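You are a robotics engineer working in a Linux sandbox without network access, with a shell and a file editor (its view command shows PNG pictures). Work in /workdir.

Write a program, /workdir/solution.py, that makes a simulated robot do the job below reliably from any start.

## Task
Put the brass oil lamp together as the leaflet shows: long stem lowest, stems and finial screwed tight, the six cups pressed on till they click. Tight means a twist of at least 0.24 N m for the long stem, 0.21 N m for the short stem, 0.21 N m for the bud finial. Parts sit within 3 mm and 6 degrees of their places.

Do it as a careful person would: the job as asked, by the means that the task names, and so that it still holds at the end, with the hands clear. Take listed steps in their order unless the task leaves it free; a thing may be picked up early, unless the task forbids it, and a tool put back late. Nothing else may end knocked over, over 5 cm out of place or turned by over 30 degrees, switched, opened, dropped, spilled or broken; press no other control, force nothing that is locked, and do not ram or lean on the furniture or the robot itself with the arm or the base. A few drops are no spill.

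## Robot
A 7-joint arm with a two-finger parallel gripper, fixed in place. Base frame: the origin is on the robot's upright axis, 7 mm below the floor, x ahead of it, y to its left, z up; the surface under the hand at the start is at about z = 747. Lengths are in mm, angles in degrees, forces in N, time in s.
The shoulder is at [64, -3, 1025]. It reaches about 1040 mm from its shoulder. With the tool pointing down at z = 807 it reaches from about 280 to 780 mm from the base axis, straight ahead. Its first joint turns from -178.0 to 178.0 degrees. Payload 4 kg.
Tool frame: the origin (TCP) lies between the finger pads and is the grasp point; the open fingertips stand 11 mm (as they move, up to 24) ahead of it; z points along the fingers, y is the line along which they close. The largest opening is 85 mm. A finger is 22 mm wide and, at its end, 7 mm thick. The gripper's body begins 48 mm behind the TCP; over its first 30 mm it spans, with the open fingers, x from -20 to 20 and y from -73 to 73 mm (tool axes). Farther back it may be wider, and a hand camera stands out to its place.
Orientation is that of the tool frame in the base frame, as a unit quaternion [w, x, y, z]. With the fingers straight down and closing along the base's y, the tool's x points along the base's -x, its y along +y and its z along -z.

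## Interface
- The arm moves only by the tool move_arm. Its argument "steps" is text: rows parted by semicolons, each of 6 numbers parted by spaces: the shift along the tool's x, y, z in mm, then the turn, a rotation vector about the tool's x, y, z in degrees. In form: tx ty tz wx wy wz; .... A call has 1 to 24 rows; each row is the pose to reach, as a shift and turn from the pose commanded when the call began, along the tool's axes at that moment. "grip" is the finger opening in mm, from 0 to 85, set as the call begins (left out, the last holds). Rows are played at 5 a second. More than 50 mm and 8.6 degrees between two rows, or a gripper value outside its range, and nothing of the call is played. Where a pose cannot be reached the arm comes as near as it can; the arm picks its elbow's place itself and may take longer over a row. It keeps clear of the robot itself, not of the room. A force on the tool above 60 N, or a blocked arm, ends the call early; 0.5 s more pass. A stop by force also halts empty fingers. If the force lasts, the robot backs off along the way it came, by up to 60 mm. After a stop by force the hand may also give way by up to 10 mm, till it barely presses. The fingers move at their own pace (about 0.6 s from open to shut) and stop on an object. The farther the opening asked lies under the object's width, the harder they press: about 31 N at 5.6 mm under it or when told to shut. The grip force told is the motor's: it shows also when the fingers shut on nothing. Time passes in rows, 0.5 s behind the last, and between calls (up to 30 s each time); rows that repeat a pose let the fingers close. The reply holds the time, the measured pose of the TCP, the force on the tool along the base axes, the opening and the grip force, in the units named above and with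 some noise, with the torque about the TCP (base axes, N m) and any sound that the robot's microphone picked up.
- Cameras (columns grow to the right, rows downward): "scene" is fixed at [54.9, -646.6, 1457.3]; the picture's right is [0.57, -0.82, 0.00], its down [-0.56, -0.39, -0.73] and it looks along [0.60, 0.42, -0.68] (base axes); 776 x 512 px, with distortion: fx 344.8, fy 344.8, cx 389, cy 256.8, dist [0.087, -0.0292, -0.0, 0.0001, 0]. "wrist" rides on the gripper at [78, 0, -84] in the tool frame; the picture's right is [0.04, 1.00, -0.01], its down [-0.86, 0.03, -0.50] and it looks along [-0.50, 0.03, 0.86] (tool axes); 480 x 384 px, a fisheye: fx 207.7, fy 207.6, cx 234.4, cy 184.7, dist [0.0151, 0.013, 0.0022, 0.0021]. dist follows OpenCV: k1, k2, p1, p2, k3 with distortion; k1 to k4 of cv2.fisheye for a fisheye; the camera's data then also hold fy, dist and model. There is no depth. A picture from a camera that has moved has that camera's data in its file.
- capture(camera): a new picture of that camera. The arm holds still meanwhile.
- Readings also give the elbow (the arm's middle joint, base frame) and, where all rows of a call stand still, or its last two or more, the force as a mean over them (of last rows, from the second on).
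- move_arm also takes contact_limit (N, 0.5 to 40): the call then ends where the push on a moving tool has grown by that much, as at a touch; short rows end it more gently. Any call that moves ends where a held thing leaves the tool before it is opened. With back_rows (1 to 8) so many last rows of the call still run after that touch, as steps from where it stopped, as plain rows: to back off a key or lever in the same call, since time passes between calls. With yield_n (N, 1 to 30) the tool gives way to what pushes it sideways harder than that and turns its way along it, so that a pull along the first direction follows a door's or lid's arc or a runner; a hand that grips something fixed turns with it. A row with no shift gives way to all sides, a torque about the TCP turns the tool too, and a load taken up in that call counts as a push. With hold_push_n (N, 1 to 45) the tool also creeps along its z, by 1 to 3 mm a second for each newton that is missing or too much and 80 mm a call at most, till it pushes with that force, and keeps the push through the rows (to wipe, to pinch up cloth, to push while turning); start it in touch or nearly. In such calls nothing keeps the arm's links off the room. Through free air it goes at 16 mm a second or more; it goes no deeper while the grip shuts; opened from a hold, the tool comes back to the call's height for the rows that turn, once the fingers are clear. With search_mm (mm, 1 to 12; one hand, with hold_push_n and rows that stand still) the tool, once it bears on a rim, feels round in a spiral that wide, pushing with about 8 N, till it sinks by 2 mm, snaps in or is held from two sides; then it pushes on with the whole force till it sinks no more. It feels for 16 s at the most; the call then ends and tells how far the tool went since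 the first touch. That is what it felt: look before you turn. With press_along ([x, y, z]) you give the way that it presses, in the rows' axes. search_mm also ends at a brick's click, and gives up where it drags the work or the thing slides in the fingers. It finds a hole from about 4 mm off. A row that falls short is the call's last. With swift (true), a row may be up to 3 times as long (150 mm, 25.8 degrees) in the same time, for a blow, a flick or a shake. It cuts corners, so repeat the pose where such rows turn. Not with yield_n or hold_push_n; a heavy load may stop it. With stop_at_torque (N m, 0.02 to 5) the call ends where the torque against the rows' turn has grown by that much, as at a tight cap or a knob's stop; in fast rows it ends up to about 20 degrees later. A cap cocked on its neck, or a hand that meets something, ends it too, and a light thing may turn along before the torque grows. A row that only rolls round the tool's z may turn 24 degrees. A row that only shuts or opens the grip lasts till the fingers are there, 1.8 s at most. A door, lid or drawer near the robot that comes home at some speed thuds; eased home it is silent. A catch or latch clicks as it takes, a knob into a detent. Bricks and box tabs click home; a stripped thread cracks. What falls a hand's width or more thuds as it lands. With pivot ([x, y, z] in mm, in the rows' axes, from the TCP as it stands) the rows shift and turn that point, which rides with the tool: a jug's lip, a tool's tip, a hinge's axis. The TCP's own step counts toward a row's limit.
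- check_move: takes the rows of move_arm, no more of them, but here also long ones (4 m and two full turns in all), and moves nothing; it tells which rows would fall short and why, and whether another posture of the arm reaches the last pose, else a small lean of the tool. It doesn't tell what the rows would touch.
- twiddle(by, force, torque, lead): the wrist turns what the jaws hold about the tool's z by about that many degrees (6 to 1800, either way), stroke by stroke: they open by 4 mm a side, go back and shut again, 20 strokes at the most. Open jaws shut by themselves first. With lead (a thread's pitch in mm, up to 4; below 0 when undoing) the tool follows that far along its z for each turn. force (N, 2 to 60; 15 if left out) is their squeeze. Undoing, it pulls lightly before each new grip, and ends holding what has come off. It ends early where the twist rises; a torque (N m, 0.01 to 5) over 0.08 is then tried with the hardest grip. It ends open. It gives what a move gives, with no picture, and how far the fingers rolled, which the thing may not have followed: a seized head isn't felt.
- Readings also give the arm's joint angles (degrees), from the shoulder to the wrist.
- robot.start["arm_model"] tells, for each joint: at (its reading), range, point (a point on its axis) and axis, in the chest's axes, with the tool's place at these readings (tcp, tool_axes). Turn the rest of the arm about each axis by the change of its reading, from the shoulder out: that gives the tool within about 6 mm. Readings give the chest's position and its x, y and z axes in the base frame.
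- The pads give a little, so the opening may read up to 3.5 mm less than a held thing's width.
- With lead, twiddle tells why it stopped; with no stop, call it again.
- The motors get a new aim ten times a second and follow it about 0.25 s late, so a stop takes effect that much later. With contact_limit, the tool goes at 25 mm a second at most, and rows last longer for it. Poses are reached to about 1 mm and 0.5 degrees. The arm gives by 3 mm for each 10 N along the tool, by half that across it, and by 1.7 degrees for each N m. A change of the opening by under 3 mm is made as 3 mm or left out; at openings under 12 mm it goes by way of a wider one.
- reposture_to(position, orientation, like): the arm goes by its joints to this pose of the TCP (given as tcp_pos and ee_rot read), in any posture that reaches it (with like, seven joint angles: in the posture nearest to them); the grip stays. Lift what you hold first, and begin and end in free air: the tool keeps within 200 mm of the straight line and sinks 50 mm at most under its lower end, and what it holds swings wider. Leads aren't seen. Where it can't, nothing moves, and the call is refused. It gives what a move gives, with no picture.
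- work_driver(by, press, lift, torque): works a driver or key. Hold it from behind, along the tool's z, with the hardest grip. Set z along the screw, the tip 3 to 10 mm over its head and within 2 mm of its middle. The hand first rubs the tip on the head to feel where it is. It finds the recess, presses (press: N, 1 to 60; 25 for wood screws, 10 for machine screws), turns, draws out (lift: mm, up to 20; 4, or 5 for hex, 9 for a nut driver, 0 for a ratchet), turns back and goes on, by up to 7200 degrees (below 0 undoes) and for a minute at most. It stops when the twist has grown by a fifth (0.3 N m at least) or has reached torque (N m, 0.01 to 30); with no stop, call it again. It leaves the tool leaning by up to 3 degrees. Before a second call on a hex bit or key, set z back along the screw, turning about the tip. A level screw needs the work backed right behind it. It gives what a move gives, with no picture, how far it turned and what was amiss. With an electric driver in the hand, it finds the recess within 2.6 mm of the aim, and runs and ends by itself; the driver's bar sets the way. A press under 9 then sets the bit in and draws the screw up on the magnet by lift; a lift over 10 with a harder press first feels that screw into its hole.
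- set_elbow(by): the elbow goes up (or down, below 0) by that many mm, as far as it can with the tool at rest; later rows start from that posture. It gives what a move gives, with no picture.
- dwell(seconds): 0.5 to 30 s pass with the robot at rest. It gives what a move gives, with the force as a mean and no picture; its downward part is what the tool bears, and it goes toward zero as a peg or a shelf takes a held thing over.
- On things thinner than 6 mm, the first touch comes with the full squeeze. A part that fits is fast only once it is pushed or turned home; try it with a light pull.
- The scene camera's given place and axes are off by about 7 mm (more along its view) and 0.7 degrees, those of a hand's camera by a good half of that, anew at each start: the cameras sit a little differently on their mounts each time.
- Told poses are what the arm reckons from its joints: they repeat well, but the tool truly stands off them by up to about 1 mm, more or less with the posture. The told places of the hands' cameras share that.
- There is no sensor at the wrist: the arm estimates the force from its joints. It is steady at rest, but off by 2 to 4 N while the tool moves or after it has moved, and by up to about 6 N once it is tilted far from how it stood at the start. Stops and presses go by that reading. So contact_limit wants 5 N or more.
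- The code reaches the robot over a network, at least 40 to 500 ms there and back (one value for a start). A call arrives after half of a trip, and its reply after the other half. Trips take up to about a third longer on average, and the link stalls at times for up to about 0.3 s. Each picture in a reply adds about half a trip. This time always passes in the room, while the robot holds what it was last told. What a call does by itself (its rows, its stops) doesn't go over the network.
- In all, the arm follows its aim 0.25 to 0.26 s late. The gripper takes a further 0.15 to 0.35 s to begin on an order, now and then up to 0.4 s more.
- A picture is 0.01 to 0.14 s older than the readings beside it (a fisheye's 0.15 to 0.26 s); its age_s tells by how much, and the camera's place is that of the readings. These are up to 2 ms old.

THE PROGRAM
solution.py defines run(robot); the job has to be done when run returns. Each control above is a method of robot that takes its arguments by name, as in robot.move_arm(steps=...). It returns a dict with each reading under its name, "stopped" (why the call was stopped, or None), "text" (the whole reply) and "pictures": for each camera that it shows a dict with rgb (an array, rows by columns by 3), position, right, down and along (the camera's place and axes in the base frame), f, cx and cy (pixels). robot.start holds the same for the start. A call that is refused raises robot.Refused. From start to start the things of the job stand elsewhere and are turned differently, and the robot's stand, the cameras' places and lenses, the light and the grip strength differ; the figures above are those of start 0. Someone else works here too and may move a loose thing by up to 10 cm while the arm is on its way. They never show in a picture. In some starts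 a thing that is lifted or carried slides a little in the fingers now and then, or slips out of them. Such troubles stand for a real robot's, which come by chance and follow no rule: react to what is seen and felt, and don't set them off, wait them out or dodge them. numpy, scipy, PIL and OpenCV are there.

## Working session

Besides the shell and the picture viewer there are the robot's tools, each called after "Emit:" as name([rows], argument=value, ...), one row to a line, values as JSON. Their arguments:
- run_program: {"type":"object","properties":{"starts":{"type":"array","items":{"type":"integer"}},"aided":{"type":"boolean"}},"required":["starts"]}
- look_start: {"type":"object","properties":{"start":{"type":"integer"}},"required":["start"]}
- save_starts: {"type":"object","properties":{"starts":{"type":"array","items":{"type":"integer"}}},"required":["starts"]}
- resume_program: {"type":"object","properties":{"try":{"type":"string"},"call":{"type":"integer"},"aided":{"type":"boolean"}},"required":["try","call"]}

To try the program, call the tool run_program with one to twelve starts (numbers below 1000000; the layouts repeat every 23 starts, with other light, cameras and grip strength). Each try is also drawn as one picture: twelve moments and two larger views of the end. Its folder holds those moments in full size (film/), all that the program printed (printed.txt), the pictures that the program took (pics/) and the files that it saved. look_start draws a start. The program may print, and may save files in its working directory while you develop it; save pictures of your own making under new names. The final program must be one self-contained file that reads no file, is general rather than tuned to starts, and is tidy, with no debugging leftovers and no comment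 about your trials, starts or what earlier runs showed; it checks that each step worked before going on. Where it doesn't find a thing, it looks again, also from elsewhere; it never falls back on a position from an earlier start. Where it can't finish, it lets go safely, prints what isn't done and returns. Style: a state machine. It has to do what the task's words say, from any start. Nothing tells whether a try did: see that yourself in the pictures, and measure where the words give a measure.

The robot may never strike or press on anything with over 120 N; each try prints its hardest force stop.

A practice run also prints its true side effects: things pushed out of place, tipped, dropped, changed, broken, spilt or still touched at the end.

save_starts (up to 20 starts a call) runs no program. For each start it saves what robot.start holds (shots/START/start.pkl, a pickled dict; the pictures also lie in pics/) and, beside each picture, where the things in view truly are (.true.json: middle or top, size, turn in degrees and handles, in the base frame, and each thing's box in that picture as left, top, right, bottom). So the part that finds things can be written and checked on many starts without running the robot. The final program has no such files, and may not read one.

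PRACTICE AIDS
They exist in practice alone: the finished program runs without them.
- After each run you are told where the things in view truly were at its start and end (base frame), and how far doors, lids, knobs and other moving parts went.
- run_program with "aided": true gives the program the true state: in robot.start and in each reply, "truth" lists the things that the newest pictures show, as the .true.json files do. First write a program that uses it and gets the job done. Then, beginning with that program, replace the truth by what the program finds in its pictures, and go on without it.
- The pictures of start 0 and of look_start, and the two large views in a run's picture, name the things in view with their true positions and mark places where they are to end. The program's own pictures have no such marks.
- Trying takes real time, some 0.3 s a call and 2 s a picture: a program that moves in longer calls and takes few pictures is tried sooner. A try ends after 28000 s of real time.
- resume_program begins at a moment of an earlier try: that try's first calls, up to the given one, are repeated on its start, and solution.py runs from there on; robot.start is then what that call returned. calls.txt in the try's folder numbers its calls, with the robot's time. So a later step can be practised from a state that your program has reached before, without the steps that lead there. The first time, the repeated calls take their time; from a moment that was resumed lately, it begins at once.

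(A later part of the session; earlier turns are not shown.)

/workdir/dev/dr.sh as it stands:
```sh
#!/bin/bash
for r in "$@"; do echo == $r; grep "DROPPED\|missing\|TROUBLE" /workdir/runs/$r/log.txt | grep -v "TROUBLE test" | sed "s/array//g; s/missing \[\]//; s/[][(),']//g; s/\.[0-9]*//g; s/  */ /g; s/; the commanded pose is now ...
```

Emit:
run_program(starts=[62,64,65,67,68], aided=true)

```text
start 62: the program ran to its end; ended at 1418 s after 638 calls; force stops 0; side effects: none; picture: runs/034_start62/film.png
truly, at the start (base frame, mm): lamp foot middle [581.0, 324.0, 782.0], turned -100.0 degrees; drip pan middle [441.0, 527.0, 757.0], turned -68.0 degrees; branch ring middle [673.0, 581.0, 757.0], turned -72.0 degrees; crown dish middle [501.0, -4.0, 757.0], turned -111.0 degrees; long stem middle [509.0, 635.0, 793.0], turned -73.0 degrees; short stem middle [541.0, 687.0, 785.0], turned -110.0 degrees; bud finial middle [703.0, 99.0, 776.0], turned -101.0 degrees; oil cup middle [469.0, 191.0, 762.0], turned -110.0 degrees; oil cup middle [697.0, 222.0, 762.0], turned -97.0 degrees; oil cup middle [502.0, 72.0, 762.0], turned -101.0 degrees; oil cup middle [576.0, 185.0, 762.0], turned -41.0 degrees; oil cup middle [598.0, 102.0, 762.0], turned -90.0 degrees; oil cup middle [664.0, -6.0, 762.0], turned -100.0 degrees
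truly, at the end (base frame, mm): lamp foot middle [449.0, 350.0, 782.0], turned -105.0 degrees; drip pan middle [450.0, 350.0, 797.0], turned -78.0 degrees; branch ring middle [450.0, 350.0, 877.0], turned -175.0 degrees; crown dish middle [449.0, 350.0, 940.0], turned -42.0 degrees; long stem middle [449.0, 350.0, 851.0], turned -127.0 degrees; short stem middle [449.0, 350.0, 922.0], turned -74.0 degrees; bud finial middle [449.0, 350.0, 977.0], turned 99.0 degrees; oil cup middle [515.0, 356.0, 887.0], turned -144.0 degrees; oil cup middle [412.0, 404.0, 887.0], turned 45.0 degrees; oil cup middle [487.0, 297.0, 887.0], turned -135.0 degrees; oil cup middle [477.0, 410.0, 887.0], turned 162.0 degrees; oil cup middle [384.0, 345.0, 887.0], turned 116.0 degrees; oil cup middle [422.0, 291.0, 887.0], turned 177.0 degrees
The long stem took a twist of 0.65 N m.
ALIGN: test drop
ALIGN: test drop
ALIGN: test drop
The short stem took a twist of 0.44 N m.
The bud finial took a twist of 0.57 N m.
PICK: test drop
PICK: the oil cup is no longer in its place
ALIGN: test drop
The lamp is put together.

start 64: the program ran to its end; ended at 1847 s after 936 calls; force stops 0; side effects: none; picture: runs/034_start64/film.png
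truly, at the start (base frame, mm): lamp foot middle [570.0, 369.0, 772.0], turned -76.0 degrees; drip pan middle [467.0, 575.0, 747.0], turned -80.0 degrees; branch ring middle [656.0, 617.0, 747.0], turned -61.0 degrees; crown dish middle [413.0, 307.0, 747.0], turned -80.0 degrees; long stem middle [688.0, 114.0, 782.0], turned -47.0 degrees; short stem middle [439.0, 656.0, 775.0], turned -75.0 degrees; bud finial middle [330.0, 628.0, 766.0], turned -101.0 degrees; oil cup middle [680.0, 227.0, 752.0], turned -113.0 degrees; oil cup middle [527.0, 156.0, 752.0], turned -125.0 degrees; oil cup middle [452.0, 70.0, 752.0], turned -51.0 degrees; oil cup middle [560.0, 228.0, 752.0], turned -108.0 degrees; oil cup middle [589.0, 160.0, 752.0], turned -90.0 degrees; oil cup middle [718.0, 59.0, 752.0], turned -110.0 degrees
truly, at the end (base frame, mm): lamp foot middle [459.0, 340.0, 772.0], turned -92.0 degrees; drip pan middle [460.0, 340.0, 786.0], turned -95.0 degrees; branch ring middle [459.0, 340.0, 864.0], turned -71.0 degrees; crown dish middle [459.0, 340.0, 926.0], turned -84.0 degrees; long stem middle [459.0, 340.0, 839.0], turned -74.0 degrees; short stem middle [459.0, 340.0, 908.0], turned -90.0 degrees; bud finial middle [459.0, 340.0, 962.0], turned 101.0 degrees; oil cup middle [438.0, 401.0, 874.0], turned 7.0 degrees; oil cup middle [396.0, 352.0, 874.0], turned 68.0 degrees; oil cup middle [480.0, 280.0, 874.0], turned -165.0 degrees; oil cup middle [501.0, 388.0, 874.0], turned -154.0 degrees; oil cup middle [522.0, 328.0, 874.0], turned -149.0 degrees; oil cup middle [417.0, 292.0, 874.0], turned 0.0 degrees
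SET_DOWN: test drop
ALIGN: test drop
The long stem took a twist of 0.69 N m.
SET_DOWN: test drop
SET_DOWN: test drop
The short stem took a twist of 0.56 N m.
The bud finial took a twist of 0.54 N m.
ALIGN: test drop
ALIGN: test drop
ALIGN: test drop
SURVEY: a pose was out of the arm's reach
ALIGN: test drop
ALIGN: test drop
ALIGN: test drop
The lamp is put together.

start 65: the program ran to its end; ended at 1304 s after 624 calls; force stops 0; side effects: none; picture: runs/034_start65/film.png
truly, at the start (base frame, mm): lamp foot middle [648.0, 287.0, 784.0], turned -99.0 degrees; drip pan middle [533.0, 530.0, 757.0], turned -74.0 degrees; branch ring middle [740.0, 537.0, 757.0], turned -65.0 degrees; crown dish middle [455.0, 123.0, 757.0], turned -99.0 degrees; long stem middle [508.0, 670.0, 795.0], turned -89.0 degrees; short stem middle [441.0, 594.0, 787.0], turned -53.0 degrees; bud finial middle [715.0, 4.0, 778.0], turned -96.0 degrees; oil cup middle [798.0, 260.0, 762.0], turned -52.0 degrees; oil cup middle [593.0, 143.0, 762.0], turned -59.0 degrees; oil cup middle [557.0, 22.0, 762.0], turned -96.0 degrees; oil cup middle [744.0, 164.0, 762.0], turned -68.0 degrees; oil cup middle [753.0, 93.0, 762.0], turned -110.0 degrees; oil cup middle [627.0, 68.0, 762.0], turned -92.0 degrees
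truly, at the end (base frame, mm): lamp foot middle [493.0, 293.0, 784.0], turned -123.0 degrees; drip pan middle [493.0, 293.0, 800.0], turned -86.0 degrees; branch ring middle [494.0, 292.0, 884.0], turned -75.0 degrees; crown dish middle [493.0, 292.0, 952.0], turned 46.0 degrees; long stem middle [493.0, 293.0, 857.0], turned -141.0 degrees; short stem middle [493.0, 293.0, 933.0], turned -90.0 degrees; bud finial middle [493.0, 293.0, 991.0], turned -171.0 degrees; oil cup middle [543.0, 342.0, 895.0], turned -178.0 degrees; oil cup middle [700.0, -9.0, 762.0], turned -118.0 degrees; oil cup middle [608.0, 126.0, 765.0], turned 39.0 degrees; oil cup middle [744.0, 164.0, 762.0], turned -68.0 degrees; oil cup middle [753.0, 93.0, 762.0], turned -110.0 degrees; oil cup middle [561.0, 274.0, 895.0], turned -85.0 degrees
The long stem took a twist of 0.54 N m.
SET_DOWN: test drop
The short stem took a twist of 0.53 N m.
ALIGN: test drop
The bud finial took a twist of 0.57 N m.
ALIGN: test drop
ALIGN: test drop
SET_DOWN: stopped in row 6: the arm was blocked (forearm on something outside); the commanded pose is now the measured one
SURVEY: a pose was out of the arm's reach
SURVEY: a pose was out of the arm's reach
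SURVEY: a pose was out of the arm's reach
SURVEY: a pose was out of the arm's reach
SURVEY: a pose was out of the arm's reach
SURVEY: a pose was out of the arm's reach
SURVEY: a pose was out of the arm's reach
SURVEY: a pose was out of the arm's reach
SURVEY: a pose was out of the arm's reach
RECOVER: a pose was out of the arm's reach
RECOVER: a pose was out of the arm's reach
RECOVER: a pose was out of the arm's reach
RECOVER: a pose was out of the arm's reach
RECOVER: a pose was out of the arm's reach
RECOVER: a pose was out of the arm's reach
RECOVER: a pose was out of the arm's reach
RECOVER: a pose was out of the arm's reach
RECOVER: a pose was out of the arm's reach
RECOVER: a pose was out of the arm's reach
RECOVER: a pose was out of the arm's reach
RECOVER: a pose was out of the arm's reach
RECOVER: a pose was out of the arm's reach
RECOVER: a pose was out of the arm's reach
RECOVER: a pose was out of the arm's reach
RECOVER: a pose was out of the arm's reach
RECOVER: a pose was out of the arm's reach
RECOVER: a pose was out of the arm's reach
RECOVER: a pose was out of the arm's reach
RECOVER: a pose was out of the arm's reach
RECOVER: a pose was out of the arm's reach
RECOVER: a pose was out of the arm's reach
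RECOVER: a pose was out of the arm's reach
RECOVER: a pose was out of the arm's reach
RECOVER: a pose was out of the arm's reach
RECOVER: a pose was out of the arm's reach
RECOVER: a pose was out of the arm's reach
RECOVER: a pose was out of the arm's reach
RECOVER: a pose was out of the arm's reach
RECOVER: a pose was out of the arm's reach
RECOVER: a pose was out of the arm's reach
Not done: 4 of the cups are not on

start 67: the program ran to its end; ended at 1719 s after 703 calls; force stops 0; side effects: none; picture: runs/034_start67/film.png
truly, at the start (base frame, mm): lamp foot middle [534.0, 358.0, 770.0], turned -67.0 degrees; drip pan middle [626.0, 581.0, 744.0], turned -63.0 degrees; branch ring middle [465.0, 514.0, 744.0], turned 61.0 degrees; crown dish middle [687.0, 187.0, 744.0], turned -50.0 degrees; long stem middle [324.0, 587.0, 781.0], turned -110.0 degrees; short stem middle [587.0, 769.0, 773.0], turned -97.0 degrees; bud finial middle [688.0, 121.0, 764.0], turned -80.0 degrees; oil cup middle [410.0, 314.0, 749.0], turned -92.0 degrees; oil cup middle [414.0, 119.0, 749.0], turned -96.0 degrees; oil cup middle [486.0, 31.0, 749.0], turned -41.0 degrees; oil cup middle [489.0, 227.0, 749.0], turned -92.0 degrees; oil cup middle [617.0, 235.0, 749.0], turned -102.0 degrees; oil cup middle [550.0, 75.0, 749.0], turned -120.0 degrees
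truly, at the end (base frame, mm): lamp foot middle [459.0, 328.0, 770.0], turned -73.0 degrees; drip pan middle [459.0, 327.0, 785.0], turned -73.0 degrees; branch ring middle [459.0, 328.0, 867.0], turned -107.0 degrees; crown dish middle [459.0, 327.0, 933.0], turned -68.0 degrees; long stem middle [459.0, 328.0, 841.0], turned 28.0 degrees; short stem middle [459.0, 328.0, 914.0], turned -20.0 degrees; bud finial middle [459.0, 328.0, 971.0], turned -147.0 degrees; oil cup middle [506.0, 279.0, 878.0], turned -150.0 degrees; oil cup middle [413.0, 377.0, 878.0], turned 55.0 degrees; oil cup middle [393.0, 313.0, 878.0], turned 116.0 degrees; oil cup middle [478.0, 393.0, 878.0], turned -79.0 degrees; oil cup middle [525.0, 344.0, 878.0], turned -82.0 degrees; oil cup middle [440.0, 263.0, 878.0], turned 26.0 degrees
SET_DOWN: test drop
ALIGN: test drop
The long stem took a twist of 0.82 N m.
ALIGN: test drop
SET_DOWN: test drop
ALIGN: test drop
SET_DOWN: test drop
The short stem took a twist of 0.59 N m.
The bud finial took a twist of 0.58 N m.
ALIGN: test drop
ALIGN: test drop
SET_DOWN: test drop
The lamp is put together.

start 68: the program ran to its end; ended at 1118 s after 684 calls; force stops 0; side effects: none; picture: runs/034_start68/film.png
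truly, at the start (base frame, mm): lamp foot middle [679.0, 90.0, 784.0], turned -129.0 degrees; drip pan middle [522.0, 219.0, 758.0], turned -89.0 degrees; branch ring middle [854.0, 257.0, 758.0], turned -92.0 degrees; crown dish middle [466.0, -130.0, 758.0], turned -81.0 degrees; long stem middle [764.0, 443.0, 796.0], turned -90.0 degrees; short stem middle [856.0, -180.0, 788.0], turned -102.0 degrees; bud finial middle [562.0, 423.0, 778.0], turned -139.0 degrees; oil cup middle [589.0, 1.0, 763.0], turned -105.0 degrees; oil cup middle [494.0, 5.0, 763.0], turned -96.0 degrees; oil cup middle [749.0, -99.0, 763.0], turned -98.0 degrees; oil cup middle [683.0, -32.0, 763.0], turned -81.0 degrees; oil cup middle [682.0, -106.0, 763.0], turned -74.0 degrees; oil cup middle [569.0, -88.0, 763.0], turned -106.0 degrees
truly, at the end (base frame, mm): lamp foot middle [558.0, 151.0, 784.0], turned -175.0 degrees; drip pan middle [558.0, 152.0, 800.0], turned -161.0 degrees; branch ring middle [558.0, 152.0, 885.0], turned -70.0 degrees; crown dish middle [489.0, -39.0, 758.0], turned -71.0 degrees; long stem middle [558.0, 151.0, 857.0], turned 75.0 degrees; short stem middle [558.0, 151.0, 934.0], turned 151.0 degrees; bud finial middle [562.0, 423.0, 778.0], turned -139.0 degrees; oil cup middle [385.0, -11.0, 763.0], turned -77.0 degrees; oil cup middle [602.0, -162.0, 763.0], turned -114.0 degrees; oil cup middle [749.0, -99.0, 763.0], turned -98.0 degrees; oil cup middle [683.0, -32.0, 763.0], turned -81.0 degrees; oil cup middle [671.0, -112.0, 763.0], turned -44.0 degrees; oil cup middle [569.0, -88.0, 763.0], turned -106.0 degrees
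SET_DOWN: test drop
PICK: the oil cup is no longer in its place
SET_DOWN: test drop
ALIGN: test drop
SET_DOWN: test drop
ALIGN: test drop
The long stem took a twist of 0.68 N m.
ALIGN: test drop
SET_DOWN: test drop
SET_DOWN: test drop
The short stem took a twist of 0.64 N m.
ALIGN: test drop
ALIGN: test drop
ALIGN: test drop
ALIGN: a pose was out of the arm's reach
RECOVER: a pose was out of the arm's reach
RECOVER: a pose was out of the arm's reach
RECOVER: a pose was out of the arm's reach
RECOVER: a pose was out of the arm's reach
RECOVER: a pose was out of the arm's reach
RECOVER: a pose was out of the arm's reach
RECOVER: a pose was out of the arm's reach
RECOVER: a pose was out of the arm's reach
RECOVER: a pose was out of the arm's reach
RECOVER: a pose was out of the arm's reach
RECOVER: a pose was out of the arm's reach
RECOVER: a pose was out of the arm's reach
RECOVER: a pose was out of the arm's reach
RECOVER: a pose was out of the arm's reach
RECOVER: a pose was out of the arm's reach
RECOVER: a pose was out of the arm's reach
RECOVER: a pose was out of the arm's reach
RECOVER: a pose was out of the arm's reach
RECOVER: a pose was out of the arm's reach
RECOVER: a pose was out of the arm's reach
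RECOVER: a pose was out of the arm's reach
RECOVER: a pose was out of the arm's reach
RECOVER: a pose was out of the arm's reach
RECOVER: a pose was out of the arm's reach
RECOVER: a pose was out of the arm's reach
RECOVER: a pose was out of the arm's reach
RECOVER: a pose was out of the arm's reach
RECOVER: a pose was out of the arm's reach
RECOVER: a pose was out of the arm's reach
RECOVER: a pose was out of the arm's reach
RECOVER: a pose was out of the arm's reach
RECOVER: a pose was out of the arm's reach
Not done: the crown dish is not on; the bud finial is not on; 6 of the cups are not on
```

```bash
cd /workdir && ls && ls runs | tail -12 && wc -l src/* dev/lib.py && bash dev/dr.sh 034_start65 | head -60
```

```text
dev
pics
runs
shots
solution.py
src
start0
030_start33
031_start55
032_start57
032_start58
032_start59
033_start60
033_start61
034_start62
034_start64
034_start65
034_start67
034_start68
   279 src/a_shapes.py
   314 src/b_vision.py
   219 src/c_arm.py
   131 src/d_find.py
   179 src/e_plan.py
   471 src/f_job.py
  1593 dev/lib.py
  3186 total
== 034_start65
 46 lying truly #14
 357 DROPPED cup from 69
 372 lying cup 63 671 262 767 truly cup 62 672 262 765 #39
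 596 DROPPED dish from 160
 610 lying truly #55
 951 DROPPED cup from 119
 965 lying cup 180 636 200 763 truly #68
1008 lying cup 63 700 -0 766 truly cup 65 701 -1 765 #75
1124 DROPPED cup from 144
1139 lying cup 180 512 117 763 truly #90
1163 SET_DOWN TROUBLE stopped in row 6: the arm was blocked forearm on something outside 601 142 808 open 23
1173 SURVEY TROUBLE a pose was out of the arms reach 584 125 1031 open 84
1178 SURVEY TROUBLE a pose was out of the arms reach 583 123 1040 open 84
1183 SURVEY TROUBLE a pose was out of the arms reach 581 122 1049 open 84
1188 SURVEY TROUBLE a pose was out of the arms reach 580 121 1058 open 84
1192 SURVEY TROUBLE a pose was out of the arms reach 579 120 1067 open 84
1197 SURVEY TROUBLE a pose was out of the arms reach 577 118 1076 open 84
1202 SURVEY TROUBLE a pose was out of the arms reach 576 117 1084 open 84
1207 SURVEY TROUBLE a pose was out of the arms reach 574 116 1093 open 84
1212 SURVEY TROUBLE a pose was out of the arms reach 573 114 1101 open 84
1215 RECOVER TROUBLE a pose was out of the arms reach 572 114 1106 open 84
1218 RECOVER TROUBLE a pose was out of the arms reach 571 113 1111 open 84
1221 RECOVER TROUBLE a pose was out of the arms reach 570 112 1115 open 84
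1223 RECOVER TROUBLE a pose was out of the arms reach 569 111 1119 open 84
1226 RECOVER TROUBLE a pose was out of the arms reach 569 110 1123 open 84
1229 RECOVER TROUBLE a pose was out of the arms reach 568 110 1127 open 84
1232 RECOVER TROUBLE a pose was out of the arms reach 567 109 1132 open 84
1235 RECOVER TROUBLE a pose was out of the arms reach 567 108 1136 open 84
1238 RECOVER TROUBLE a pose was out of the arms reach 565 108 1140 open 84
1240 RECOVER TROUBLE a pose was out of the arms reach 565 107 1144 open 84
1243 RECOVER TROUBLE a pose was out of the arms reach 563 106 1148 open 84
1246 RECOVER TROUBLE a pose was out of the arms reach 563 105 1152 open 84
1249 RECOVER TROUBLE a pose was out of the arms reach 562 105 1156 open 84
1252 RECOVER TROUBLE a pose was out of the arms reach 561 104 1161 open 84
1255 RECOVER TROUBLE a pose was out of the arms reach 561 103 1163 open 84
1258 RECOVER TROUBLE a pose was out of the arms reach 560 102 1166 open 84
1260 RECOVER TROUBLE a pose was out of the arms reach 559 101 1169 open 84
1263 RECOVER TROUBLE a pose was out of the arms reach 558 101 1172 open 84
1266 RECOVER TROUBLE a pose was out of the arms reach 558 101 1175 open 84
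1269 RECOVER TROUBLE a pose was out of the arms reach 558 100 1178 open 84
1272 RECOVER TROUBLE a pose was out of the arms reach 557 99 1181 open 84
1275 RECOVER TROUBLE a pose was out of the arms reach 556 99 1184 open 84
1277 RECOVER TROUBLE a pose was out of the arms reach 555 98 1187 open 84
1280 RECOVER TROUBLE a pose was out of the arms reach 555 98 1190 open 84
1283 RECOVER TROUBLE a pose was out of the arms reach 554 97 1192 open 84
1286 RECOVER TROUBLE a pose was out of the arms reach 554 96 1195 open 84
1289 RECOVER TROUBLE a pose was out of the arms reach 553 97 1198 open 84
1292 RECOVER TROUBLE a pose was out of the arms reach 553 96 1201 open 84
1295 RECOVER TROUBLE a pose was out of the arms reach 551 95 1204 open 84
1298 RECOVER TROUBLE a pose was out of the arms reach 552 94 1207 open 84
1300 RECOVER TROUBLE a pose was out of the arms reach 550 94 1210 open 84
```

```bash
cd /workdir && cat src/c_arm.py
```

```text
# --------------------------------------------------------------------------- the arm

FINGERS_DOWN = np.diag([1.0, -1.0, -1.0])


class Trouble(Exception):
    """A step did not go as planned."""


def tool_turn(yaw, lean=0.0):
    """The tool's axes with its camera side to `yaw` and its fingers leaning out that way."""
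    return turn(lean * heading(yaw - 90)) @ turn(yaw * UP) @ FINGERS_DOWN


class Arm:
    """Moves the tool to poses in the base frame, elbow up. `aim` is the commanded pose."""

    LINK_RADIUS = 46.0
    SIDE_GIVE = 0.14    # under a push the tool gives outward by this share of its upward give

    def __init__(self, robot):
        self.robot, self.reading = robot, robot.start
        model = robot.start["arm_model"]
        joints = np.array(model["point"]) + robot.start["chest position"]
        self.shoulder = at_height(joints[0], joints[1][2])
        self.upper_arm, self.forearm = np.linalg.norm(joints[[3, 5]] - joints[[1, 3]], axis=1)
        self.hand_length = np.linalg.norm(np.array(model["tcp"]) - model["point"][5])
        self.aim, self.clicked = self.tool, False

    @property
    def tool(self):
        w, x, y, z = self.reading["ee_rot"]
        return Pose(np.array(self.reading["tcp_pos"], float), Rotation.from_quat([x, y, z, w]).as_matrix())

    @property
    def opening(self):
        return min(self.reading["opening"], 85.0)

    @property
    def force(self):
        return np.array(self.reading.get("mean force", self.reading["contact_force"]))

    @property
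    def twist(self):
        return self.reading["ft_torque"][2]

    def outward(self, point):
        return bearing(point - self.shoulder)

    def range_of(self, point):
        return level_distance(point, self.shoulder)

    def wrist(self, pose):
        return pose.pos - self.hand_length * pose.rot[:, 2]

    def elbow(self, pose):
        way = self.wrist(pose) - self.shoulder
        length = np.linalg.norm(way)
        along = min((length ** 2 + self.upper_arm ** 2 - self.forearm ** 2) / (2 * length), self.upper_arm)
        across = unit(UP - way * way[2] / length ** 2)
        return self.shoulder + along * way / length + np.sqrt(self.upper_arm ** 2 - along ** 2) * across

    def reaches(self, pose, spare=14.0):
        wrist = self.wrist(pose)
        return (self.range_of(wrist) > 250 + spare
                and np.linalg.norm(wrist - self.shoulder) < self.upper_arm + self.forearm - spare
                and np.dot(unit(wrist - self.elbow(pose)), pose.rot[:, 2]) > spare / 100 - 0.45)

    def drawn_in(self, pose):
        """The pose, brought toward the robot as far as the arm needs to reach it."""
        while not self.reaches(pose) and self.range_of(pose.pos) > 400:
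            pose = pose.shifted(-5 * heading(self.outward(pose.pos)))
        return pose

    def link_clearance(self, pose, points):
        """Least distance between the forearm and the points."""
        elbow, wrist = self.elbow(pose), self.wrist(pose)
        along = np.clip((points - elbow) @ (wrist - elbow) / self.forearm ** 2, 0, 1)
        gaps = np.linalg.norm(points - elbow - along[:, None] * (wrist - elbow), axis=1)
        return gaps.min(initial=999) - self.LINK_RADIUS

    def coordinates(self, pose):
        """Range, bearing and height of a pose; then its lean and yaw from the outward direction."""
        out = self.outward(pose.pos)
        rot = turn(-out * UP) @ pose.rot
        lean = turn_onto(-UP, rot[:, 2])
        return np.array([self.range_of(pose.pos), out, pose.pos[2], *lean[:2], bearing((turn(-lean) @ rot)[:, 0])])

    def yaw(self, pose):
        return self.coordinates(pose)[5]

    def path(self, goals, step):
        """Poses from the aim by way of the goals, rolling the way round that the last joint allows."""
        here, last_joint, poses = self.coordinates(self.aim), self.reading["joint angles"][6], []
        here[5] = last_joint + wrap(here[5] - last_joint)
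        for goal in goals:
            way = self.coordinates(goal) - here
            if abs(here[5] + wrap(way[5])) < max(185, abs(here[5]) + 5):
                way[5] = wrap(way[5])
            length = np.linalg.norm([way[0], np.radians(way[1]) * (here[0] + max(way[0], 0)), way[2]])
            swing = np.radians(abs(way[1])) * max(np.hypot(*here[3:5]), np.hypot(*(here + way)[3:5]))
            angle = abs(way[1] + way[5]) + np.hypot(*way[3:5]) + swing
            count = int(np.ceil(max(length / step, angle / 8.0, 1)))
            for reach, out, z, lean_x, lean_y, yaw in np.linspace(here, here + way, count + 1)[1:]:
                poses.append(Pose(at_height(self.shoulder + reach * heading(out), z),
                                  turn(out * UP) @ turn([lean_x, lean_y, 0]) @ turn(yaw * UP) @ FINGERS_DOWN))
            here = here + way
            poses += [goal] * int(length > 20)
        return poses

    def play(self, poses, **options):
        """Runs through the poses; tells whether it came to their end."""
        for first in range(0, len(poses), 24):
            batch, begun = poses[first:first + 24], self.aim
            rows = [begun.inverse() @ pose for pose in batch]
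            steps = "; ".join(" ".join(f"{v:.3f}" for v in (*row.pos, *turn_vector(row.rot))) for row in rows)
            self.reading = self.robot.move_arm(steps=steps, **options)
            self.aim, stop = batch[-1], self.reading["stopped"]
            self.clicked |= bool(re.search("heard.*(snap|click)", self.reading["text"]))
            if stop and "on the row's line" in stop:
                way = unit(batch[-1].pos - begun.pos)
                self.aim = begun.shifted(way * np.dot(self.tool.pos - begun.pos, way))
                return False
            if stop or "out of reach" in self.reading["text"]:
                self.aim = self.tool
                if stop and "as was asked" in stop:
                    return False
                raise Trouble(stop or "a pose was out of the arm's reach")
        return True

    def go(self, *goals, step=40.0, **options):
        """Moves through free air by way of the goals, and corrects the aim by the measured pose."""
        self.play(self.path(goals, step), **options)
        tool, aim = self.tool, self.aim
        self.aim = Pose((tool.pos + aim.pos) / 2, turn(turn_vector(tool.rot @ aim.rot.T) / 2) @ aim.rot)

    def settle(self, goal, step=15.0):
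        for _ in range(3):
            self.go(goal, step=step)
            if np.linalg.norm((goal.pos - self.tool.pos) * [1, 1, 0.5]) < 0.7:
                return

    def rise(self, by, step=20.0):
        self.go(self.drawn_in(self.aim.shifted(by * UP)), step=step)

    def creep(self, to, step=2.5, force=7.0):
        """Goes slowly to that height; tells whether something was touched on the way."""
        return not self.play(self.path([Pose(at_height(self.aim.pos, to), self.aim.rot)], step), contact_limit=force)

    def work_down(self, to):
        """Lowers what is held till it bears, and stirs it as long as that lets it sink; returns the TCP's height."""
        for _ in range(3):
            if not self.creep(to):
                break
            height, pushed = self.tool.pos[2], self.aim.shifted(-3.5 * UP)
            self.play([pushed.shifted(1.1 * heading(side)) for side in range(0, 360, 60)] + [pushed])
            self.ease()
            if self.tool.pos[2] > height - 1.2:
                break
        return self.tool.pos[2]

    def glide(self, goal):
        """Moves slowly along a straight line."""
        begun, way = self.aim, self.aim.inverse() @ goal
        shares = np.linspace(0, 1, int(np.linalg.norm(way.pos) / 12) + 3)[1:]
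        self.play([begun @ Pose(share * way.pos, turn(share * turn_vector(way.rot))) for share in shares])

    def roll(self, by, step=8):
        """Turns the tool the way that screws in, following the thread; returns the twist against it."""
        angles = np.linspace(0, by, int(np.ceil(by / step)) + 1)[1:]
        self.play([self.aim @ Pose(PITCH * angle / 360 * UP, turn(angle * UP)) for angle in angles])
        return self.twist

    def press(self, force, give=8.0):
        """Builds up a push straight down till that force, that much give or a click; tells whether it clicked."""
        lowest = self.tool.pos[2] - give
        for _ in range(14):
            push = self.force
            if push[2] > force - 3 or self.clicked or self.tool.pos[2] < lowest:
                break
            depth = np.clip((force - push[2]) / 2, 1, 5)
            shift = 0.1 * push * [1, 1, 0] - depth * (UP + self.SIDE_GIVE * heading(self.outward(self.aim.pos)))
            self.play([self.aim.shifted(shift / 2), self.aim.shifted(shift)])
        return self.clicked

    def is_held_down(self):
        """Tells by a light pull whether what the fingers hold is fast."""
        aim, height = self.aim, self.tool.pos[2]
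        self.play([aim.shifted(3 * UP)] * 2)
        fast = self.tool.pos[2] < height + 1.5
        self.play([aim])
        return fast

    def ease(self):
        """Takes all load off the tool by aiming at where it is."""
        self.play(self.path([self.tool], 6.0))

    def grip(self, opening):
        self.play([self.aim] * 2, grip=float(np.clip(opening, 0, 85)))

    def twiddle(self, by, torque):
        """Screws in what is between the jaws; tells whether the twist rose to the torque."""
        self.reading = self.robot.twiddle(by=by, torque=torque, lead=PITCH)
        self.aim = self.tool
        return "rose to the torque" in (self.reading["stopped"] or "")

    def raise_elbow(self, slack):
        lack = self.elbow(self.tool)[2] - self.reading["elbow"][2]
        if lack > slack:
            self.reading = self.robot.set_elbow(by=float(lack))

    def repose(self, goal):
        x, y, z, w = Rotation.from_matrix(goal.rot).as_quat()
        like = [self.outward(goal.pos), 25, 0, 90, 0, 60, float(self.yaw(goal))]
        self.reading = self.robot.reposture_to(position=goal.pos.tolist(), like=like,
                                               orientation=[float(v) for v in (w, x, y, z)])
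        self.aim = self.tool
```

```bash
cd /workdir && cat src/f_job.py
```

```text
# --------------------------------------------------------------------------- the job

class State(Enum):
    FIND_FOOT = auto()
    SURVEY = auto()
    CHOOSE = auto()
    PICK = auto()
    SLIDE = auto()
    SET_DOWN = auto()
    ALIGN = auto()
    INSERT = auto()
    SCREW = auto()
    PRESS = auto()
    LET_GO = auto()
    INSPECT = auto()
    RECOVER = auto()
    WITHDRAW = auto()
    END = auto()


@dataclass
class Held:
    """A part in the fingers, with its pose in the tool frame."""
    part: Part
    in_hand: Pose
    grasp: Grasp


class Job:
    """The state machine: each state is the method of its name, which returns the next state."""

    MOST_TROUBLES, MOST_PICKS = 20, 80
    SWEEP = ((-32, 430, 15), (-28, 600, 28), (0, 600, 28), (28, 600, 28), (32, 430, 15), (0, 400, 12))
    ROUND_THE_FOOT = ((0, 30, 140, 10), (0, 0, 130, 70), (-120, 0, 130, 50), (-90, 28, 155, 10),
                      (-90, 0, 220, 70), (90, 0, 220, 70), (90, 28, 155, 10), (120, 0, 130, 50))
    SEARCH = ((0, 0), (2.6, 0), (2.6, 180), (0, 0), (2.6, 60), (2.6, 240), (2.6, 120), (2.6, 300), (5, 0), (0, 0),
              *((5, angle) for angle in (180, 30, 210, 330, 150, 60, 240, 300, 120, 90, 270)))

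    def __init__(self, robot):
        self.robot, self.arm, self.eye = robot, Arm(robot), Eye(table_guess=745.0)
        self.bench = Bench(self.eye)
        self.plan = Planner(self.arm, self.bench)
        self.to_stack = list(STACK)
        self.shoulder_height = FOOT.height - STUD_LENGTH    # where the next part of the stack comes to sit
        self.free_pegs = []                                 # in the lamp's frame
        self.cups_left, self.picks = CUP_COUNT, 0
        self.faults = []
        self.table_bearing = self.lamp_site = self.last_seen = self.given_up_on = None
        self.target = self.held = self.seat = None
        self.fitting = self.lamp_in_doubt = False

    def run(self):
        state, troubles = State.FIND_FOOT, 0
        while state is not State.END:
            try:
                state = getattr(self, state.name.lower())()
            except (Trouble, self.robot.Refused) as trouble:
                print(f"{state.name}: {trouble}")
                troubles += 1
                if state is State.WITHDRAW:
                    state = State.END
                else:
                    state = State.RECOVER if troubles < self.MOST_TROUBLES else State.WITHDRAW
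        undone = [f"the {kind.name} is not on" for kind in self.to_stack] + self.faults
        undone += [f"{self.cups_left} of the cups are not on"] * (self.cups_left > 0)
        print("Not done: " + "; ".join(undone) if undone else "The lamp is put together.")

    # ---- looking and moving

    def look(self):
        picture = self.robot.capture(camera="wrist")["pictures"]["wrist"]
        view = View(picture, self.eye.seat, self.arm.tool, self.arm.opening)
        self.bench.forget_moved(view, self.held and self.held.part)
        return view

    def travel(self, goal, opening=None):
        self.arm.raise_elbow(slack=70)
        way = self.plan.way(goal, opening or self.arm.opening, self.held)
        self.arm.go(*way, step=30.0 if self.held else 45.0, **({"grip": float(opening)} if opening else {}))

    def sweep(self, direction, height=240.0):
        """Poses from which the wrist camera sees the table on both sides of that direction."""
        return [self.arm.drawn_in(Pose(at_height(self.arm.shoulder + reach * heading(direction + aside),
                                                 self.eye.table + height), tool_turn(direction + aside, lean)))
                for aside, reach, lean in self.SWEEP]

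    def looks_from(self, poses):
        views = []
        for pose in poses:
            if self.lamp_site is None:
                self.arm.go(pose)
            else:
                self.travel(pose, 85)
            views.append(self.look())
        return views

    def overhead(self, place, yaw=0.0):
        """A pose clear of the lamp's top from which the camera looks down on that place."""
        yaw += self.arm.outward(place)
        height = self.eye.table + 150
        if level_distance(place, self.bench.lamp.pos) < 280:
            height = max(height, self.eye.top(self.bench.lamp)[2] + 45)
        place = place - 40 * heading(yaw)
        place += max(330 - self.arm.range_of(place), 0) * heading(self.arm.outward(place))
        return self.arm.drawn_in(Pose(at_height(place, height), tool_turn(yaw)))

    def round_about(self, place, radius):
        """Poses from which the camera looks down on that place from four sides."""
        out = self.arm.outward(place)
        return [self.overhead(place + (radius + 60 * (side == 180)) * heading(out + side), yaw)
                for side, yaw in ((-90, -50), (0, 0), (90, 50), (180, 0))]

    def missing(self):
        """The kinds of the parts that are still needed and whose places are not known."""
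        kinds = self.to_stack + [CUP] * self.cups_left
        for part in self.bench.loose:
            kinds.remove(part.kind)
        return kinds

    def holds(self, grasp):
        return abs(self.arm.opening + 1 - grasp.width) < 4.5

    def carries(self):
        return self.held is not None and self.held.part is not self.bench.lamp and self.holds(self.held.grasp)

    def release(self):
        """Opens the fingers and lifts them clear of the part."""
        self.arm.grip(self.arm.opening + 11)
        self.held = None
        self.arm.rise(max(self.plan.hover(self.arm.aim, self.target).pos[2] - self.arm.aim.pos[2], 10))

    def lose(self, part):
        """Gives up the part's place, so that it is looked for near the hand."""
        self.bench.forget(part)
        self.last_seen = self.arm.tool.pos
        self.lamp_in_doubt |= part is self.bench.lamp

    # ---- states

    def find_foot(self):
        """Finds the kit, and measures table, kit and camera from views all round the foot."""
        arm, eye, bench = self.arm, self.eye, self.bench
        scene = View(self.robot.capture(camera="scene")["pictures"]["scene"], np.zeros(6))
        directions = [arm.outward(place) for place, _ in TableMap([scene], eye.table + 15).lumps(20)[:1]]
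        for direction in [*directions, 0, -50, 50]:
            poses = self.sweep(direction)
            arm.repose(poses[0])
            views = self.looks_from(poses)
            if bench.find_foot(views):
                break
        else:
            raise Trouble("the lamp foot was not found")
        out, foot = arm.outward(bench.lamp.pos), bench.lamp.pos
        views += self.looks_from(
            arm.drawn_in(Pose(foot - back * heading(out + yaw) - 30 * bool(yaw) * heading(out) + height * UP,
                              tool_turn(out + yaw, lean))) for yaw, lean, height, back in self.ROUND_THE_FOOT)
        if not bench.find_foot(views):
            raise Trouble("the views of the lamp foot do not agree")
        bench.find(views, self.missing())
        eye.fit(views, bench.others(), (4, 2), calibrate=True)
        bench.chart(views, out)
        self.table_bearing = out
        self.lamp_site = self.plan.lamp_site()
        return State.CHOOSE

    def survey(self):
        """Looks for the lamp and for missing parts: near where one was lost, all over the table, round the lamp."""
        bench = self.bench
        height = max(240.0, bench.lamp.kind.height * self.eye.scale + 50)
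        rounds = [self.sweep(self.table_bearing + aside, height) for aside in (0, 16, -16)]
        rounds.insert(1, self.round_about(bench.lamp.pos, 110))
        if self.last_seen is not None and not self.lamp_in_doubt:
            rounds.insert(0, self.round_about(self.last_seen, 45))
        for poses in rounds:
            views = self.looks_from(poses)
            self.lamp_in_doubt = self.lamp_in_doubt and not bench.refind_lamp(views)
            if self.last_seen is not None:
                for part in bench.loose:
                    if level_distance(part.pos, self.last_seen) < 150 and not bench.follow(views, part):
                        bench.forget(part)
                self.last_seen = None
            bench.find(views, self.missing(), fallen=True)
            if not self.lamp_in_doubt and not self.missing():
                break
        self.given_up_on = self.missing()
        if self.lamp_in_doubt:
            raise Trouble("the lamp was not found")
        return State.CHOOSE

    def choose(self):
        """Decides which part to take next, and whether to fit it or only to set it down elsewhere."""
        bench, plan, lamp = self.bench, self.plan, self.bench.lamp
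        if self.lamp_in_doubt or (self.missing() and self.missing() != self.given_up_on):
            return State.SURVEY
        if not self.to_stack and not self.cups_left:
            return State.INSPECT
        due = self.to_stack[0] if self.to_stack else CUP
        if level_distance(lamp.pos, self.lamp_site) < 25 or lamp.kind is not FOOT:
            self.lamp_site = lamp.pos
        to_shift = [part for part in bench.loose
                    if RING in self.to_stack and plan.hindrance(part.kind, part.pos, self.lamp_site) > 0]
        to_shift += [lamp] * (self.lamp_site is not lamp.pos)
        to_shift += [part for part in bench.loose
                     if (part.kind is due or due is SHORT) and not to_shift and not plan.straight(part)]
        to_fit = sorted((part for part in bench.loose if part.kind is due), key=lambda p: level_distance(p.pos, lamp.pos))
        if not to_shift and not to_fit:
            print(f"No {due.name} was found.")
            return State.WITHDRAW
        self.target, self.fitting = (to_shift + to_fit)[0], not to_shift
        self.picks += 1
        return State.PICK if self.picks <= self.MOST_PICKS else State.WITHDRAW

    def pick(self):
        """Hovers over the part till a close look shows it where it is expected, then takes it."""
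        arm, eye, plan, part = self.arm, self.eye, self.plan, self.target
        for _ in range(4):
            grasp, expected = plan.grasp(part), eye.skin([part])
            self.travel(plan.hover(grasp.pose, part), grasp.opening)
            if not self.bench.follow([self.look()], part) or part not in self.bench.others():
                raise Trouble(f"the {part.kind.name} is no longer in its place")
            shifts = eye.skin([part]) - expected
            if np.linalg.norm(shifts, axis=1).max() < 4:
                break
        pose = grasp.pose.shifted(shifts.mean(0))
        arm.settle(plan.hover(pose, part).shifted(-12 * UP))
        if arm.creep(pose.pos[2], step=5.0):
            if arm.tool.pos[2] > pose.pos[2] + 5:
                raise Trouble(f"the fingers met something on their way down to the {part.kind.name}")
            arm.go(arm.aim.shifted(1.5 * UP))
        arm.grip(0)
        if grasp.rough:
            grasp.width = max(arm.opening, 10)
        if not self.holds(grasp):
            raise Trouble(f"the fingers shut to {arm.opening} mm on the {part.kind.name}")
        if not grasp.rough:
            self.measure_hold(part)
        self.held = Held(part, arm.tool.inverse() @ part.pose, grasp)
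        if part is self.bench.lamp:
            return State.SLIDE
        arm.rise(25, step=13.0)
        if not grasp.rough and not self.holds(grasp):
            raise Trouble(f"the {part.kind.name} did not come up")
        return State.ALIGN if self.fitting and pose.rot[2, 2] < -0.999 else State.SET_DOWN

    def measure_hold(self, part):
        """Finds where the fingers have pushed the part as they shut."""
        eye, tool = self.eye, self.arm.tool
        across = tool.rot[:, 1]
        centred = part.pose.shifted(across * (across @ (tool.pos - eye.points(part, part.grip.height * UP))))
        part.pose, view = centred, self.look()
        eye.fit([view], [part], (6, 3, 1.5), (3, 0, 0, 0, 0, 0), Pose(part.pos, turn((bearing(across) + 90) * UP)))
        if level_distance(part.pos, centred.pos) > 6 or eye.absent(view, part, 0.2):
            raise Trouble(f"the {part.kind.name} does not sit well between the fingers")
        if not part.kind.hole:
            part.pose = centred.shifted((part.pos - centred.pos) / 2)

    def slide(self):
        """Slides the foot to the lamp's site; it is too heavy for the outstretched arm to lift."""
        arm, foot = self.arm, self.held.part
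        swing = turn((arm.outward(self.lamp_site) - arm.outward(foot.pos)) * UP)
        arm.glide(Pose(self.lamp_site, swing @ foot.pose.rot) @ self.held.in_hand.inverse())
        foot.pose = Pose(self.lamp_site)
        self.release()
        if not self.bench.follow([self.look()], foot):
            raise Trouble("the lamp foot did not come along")
        return State.CHOOSE

    def check_hold(self, view):
        """Looks whether the part still sits in the fingers as it did; if not, measures how it sits now."""
        eye, held, tool = self.eye, self.held, self.arm.tool
        part, before = held.part, tool @ held.in_hand
        part.pose = before
        covers = self.bench.covers([view], self.bench.others(part))
        eye.fit([view], [part], (6, 3, 1.5), spread=(3, 0, 0, 0, 0, 0), about=tool, covers=covers)
        firm = np.linalg.norm(part.pos - before.pos) < 4 and not eye.absent(view, part, 0.15)
        part.pose = before
        if not firm:
            eye.fit([view], [part], (8, 4, 2, 1.5), spread=(0.3, 0, 3, 0, 2, 0), about=tool, covers=covers)
            held.in_hand = tool.inverse() @ part.pose
        return firm

    def set_down(self):
        """Stands the held part on free cloth; one that cannot be stood up yet is laid with its bottom outward."""
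        arm, plan, held, part = self.arm, self.plan, self.held, self.held.part
        part.pose = arm.aim @ held.in_hand
        place = plan.free_place(part, self.lamp_site, upright=held.grasp.rest[2, 2] > 0.99)
        target, outward = self.bench.resting(part.kind, place, held.grasp.rest), heading(arm.outward(place))
        for height in (35, 14):
            goal = plan.placing(held, target.pose, lambda pose: -20 * (pose @ held.in_hand).rot[:, 2] @ outward)
            self.travel(goal.shifted(height * UP))
            if height > 14 and not held.grasp.rough:
                self.check_hold(self.look())
        if not arm.creep(goal.pos[2] - 14):
            raise Trouble(f"the {part.kind.name} did not touch the table")
        part.pose = goal @ held.in_hand
        self.release()
        if target.tilt > 1:
            self.lose(part)
        return State.CHOOSE

    def align(self):
        """Looks down on the lamp and at the held part, then brings the part over its stud or peg."""
        arm, eye, lamp, held = self.arm, self.eye, self.bench.lamp, self.held
        yaw = arm.outward(lamp.pos)
        yaw += np.clip(wrap(bearing(lamp.pos - arm.aim.pos) - yaw), -100, 100)
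        height = max(eye.top(lamp)[2] + 25, eye.table + 130) + held.in_hand.pos[2]
        self.travel(arm.drawn_in(Pose(at_height(lamp.pos - 95 * heading(yaw), height), tool_turn(yaw))))
        view = self.look()
        if not self.bench.follow([view], lamp, [Part(held.part.kind, arm.tool @ held.in_hand)]):
            raise Trouble("the lamp is no longer in its place")
        if not self.check_hold(view):
            print(f"The {held.part.kind.name} has slid in the fingers; taking it anew.")
            return State.SET_DOWN
        if held.part.kind is CUP:
            self.seat = max(self.free_pegs, key=lambda peg: level_distance(eye.points(lamp, peg), arm.shoulder))
            tip = at_height(self.seat, self.seat[2] + PEG_TOP - PEG_FOOT)
        else:
            self.seat, tip = (0, 0, self.shoulder_height), lamp.kind.height * UP
        rot = held.part.pose.rot
        goal = self.plan.placing(held, Pose(eye.points(lamp, tip), turn(turn_onto(rot[:, 2], UP)) @ rot))
        self.travel(goal.shifted(28 * UP))
        arm.settle(goal.shifted(11 * UP))
        return State.INSERT

    def seat_height(self):
        """The TCP's height when the held part is home."""
        aim = self.arm.aim
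        return self.eye.points(self.bench.lamp, self.seat)[2] + aim.pos[2] - (aim @ self.held.in_hand).pos[2]

    def insert(self):
        """Lowers the part over its stud or peg; where it lands on top, tries again a little to the side."""
        arm, kind = self.arm, self.held.part.kind
        over, home, highest = arm.aim, self.seat_height(), -np.inf
        arm.clicked = False
        for radius, angle in self.SEARCH:
            if arm.aim is not over:
                arm.go(Pose(at_height(arm.aim.pos, over.pos[2]), arm.aim.rot))
                arm.go(over.shifted(radius * over.rot @ heading(angle)))
            height = arm.work_down(home - 9)
            highest = max(highest, height)
            if not self.carries() or height < home - 5:
                raise Trouble(f"the {kind.name} did not meet the lamp")
            if kind.twist:
                arm.press(10)
                arm.roll(80)
                arm.ease()
                on = arm.is_held_down()
            elif kind is CUP:
                on = arm.clicked or height < max(home + 3.3, highest - 3.5)
            else:
                on = height < home + 12
            if on:
                self.held.part.pose = arm.tool @ self.held.in_hand
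                return State.SCREW if kind.twist else State.PRESS if kind is CUP else State.LET_GO
        raise Trouble(f"the {kind.name} would not go on")

    def tighten(self, torque):
        """Twists the part up to that torque while pushing the lamp onto the cloth; returns the twist that it took."""
        arm = self.arm
        arm.go(Pose(arm.aim.pos, tool_turn(arm.outward(arm.aim.pos) + np.clip(arm.reading["joint angles"][6], -90, 90))))
        unloaded, twists = np.mean([arm.roll(3) for _ in range(4)]), [0.0, 0.0]
        arm.grip(0)
        arm.press(15)
        while len(twists) < 18 and np.mean(twists[-3:]) < torque:
            twists.append(arm.roll(3) - unloaded)
        arm.ease()
        return np.convolve(twists, np.ones(3) / 3).max()

    def screw(self):
        """Runs the part down its thread till the twist rises, then tightens it."""
        arm, part = self.arm, self.held.part
        to_go = (arm.tool.pos[2] - self.seat_height()) / PITCH * 360
        enough, twist = 1.45 * part.kind.twist, 0.0
        arm.grip(arm.opening + 9)
        arm.settle(Pose(at_height(part.pos, arm.tool.pos[2]), tool_turn(arm.outward(part.pos))))
        for _ in range(9):
            stopped = arm.twiddle(float(np.clip(to_go + 200, 360, 800)), 1.4 * part.kind.twist)
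            to_go -= 800
            if stopped or to_go < -200:
                earlier, twist = twist, self.tighten(2.5 * part.kind.twist)
                if twist > enough and (stopped or earlier > enough):
                    print(f"The {part.kind.name} took a twist of {twist:.2f} N m.")
                    return State.LET_GO
        self.faults.append(f"the {part.kind.name} did not come tight")
        return State.LET_GO

    def press(self):
        """Presses the cup home till it clicks; if it slides in the fingers, with the shut fingers in its bowl."""
        arm, cup = self.arm, self.held.part
        arm.press(52, give=3)
        arm.ease()
        if arm.clicked:
            return State.LET_GO
        cup.pose = Pose(at_height(cup.pos, self.eye.points(self.bench.lamp, self.seat)[2]))
        over = Pose(self.eye.top(cup) + (fingertip(0) + 10) * UP, tool_turn(bearing(arm.aim.rot[:, 0])))
        arm.grip(arm.opening + 10)
        arm.go(over)
        arm.grip(0)
        for force in (52, 57):
            if not arm.clicked:
                if not arm.creep(over.pos[2] - 36):
                    raise Trouble("the cup has come off its peg")
                arm.press(force)
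                arm.ease()
                arm.go(over)
        if not arm.clicked:
            self.faults.append("a cup did not click")
        return State.LET_GO

    def let_go(self):
        """Counts the part to the lamp and takes the hand off it."""
        lamp, part = self.bench.lamp, self.held.part
        spin = bearing((lamp.pose.inverse() @ part.pose).rot[:, 0])
        pose = Pose(np.array(self.seat, float), turn(spin * UP))
        lamp.kind = lamp.kind.joined(part.kind, pose)
        self.bench.forget(part)
        if part.kind is CUP:
            self.free_pegs.remove(self.seat)
            self.cups_left -= 1
        else:
            self.to_stack.remove(part.kind)
            self.shoulder_height += part.kind.height - STUD_LENGTH * bool(part.kind.twist)
        if part.kind is RING:
            self.free_pegs = [tuple(pose.to_outer(PEG_CIRCLE * heading(a) + PEG_FOOT * UP)) for a in range(0, 360, 60)]
        self.release()
        if part.kind.twist:
            self.travel(self.overhead(lamp.pos))
            self.arm.raise_elbow(slack=15)
            self.bench.follow([self.look()], lamp)
        return State.CHOOSE

    def inspect(self):
        """Looks whether the lamp shows all its parts."""
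        lamp = self.bench.lamp
        views = self.looks_from([self.overhead(lamp.pos + aside * heading(self.arm.outward(lamp.pos) + 90))
                                 for aside in (-130, 130)])
        if not self.bench.refind_lamp(views):
            self.faults.append("the lamp does not look as it should")
        return State.WITHDRAW

    def recover(self):
        """Sets down what is still held, or lets go and looks where things are now."""
        arm = self.arm
        if self.lamp_site is None:
            return State.FIND_FOOT
        arm.ease()
        if self.carries() and not arm.is_held_down():
            self.lamp_in_doubt = True
            arm.creep(arm.aim.pos[2] + 35, step=5.0, force=12.0)
            return State.SET_DOWN
        if self.target:
            self.lose(self.target)
            self.release()
        return State.SURVEY

    def withdraw(self):
        """Ends with an empty hand, well clear of everything."""
        if self.carries() and not self.arm.is_held_down():
            try:
                self.set_down()
            except Trouble:
                self.arm.creep(self.eye.table + 20, step=5.0)
        if self.held:
            self.release()
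        if self.lamp_site is not None:
            self.travel(self.sweep(self.table_bearing, self.bench.lamp.kind.height * self.eye.scale + 90)[-1], 85)
        return State.END


def run(robot):
    Job(robot).run()
```

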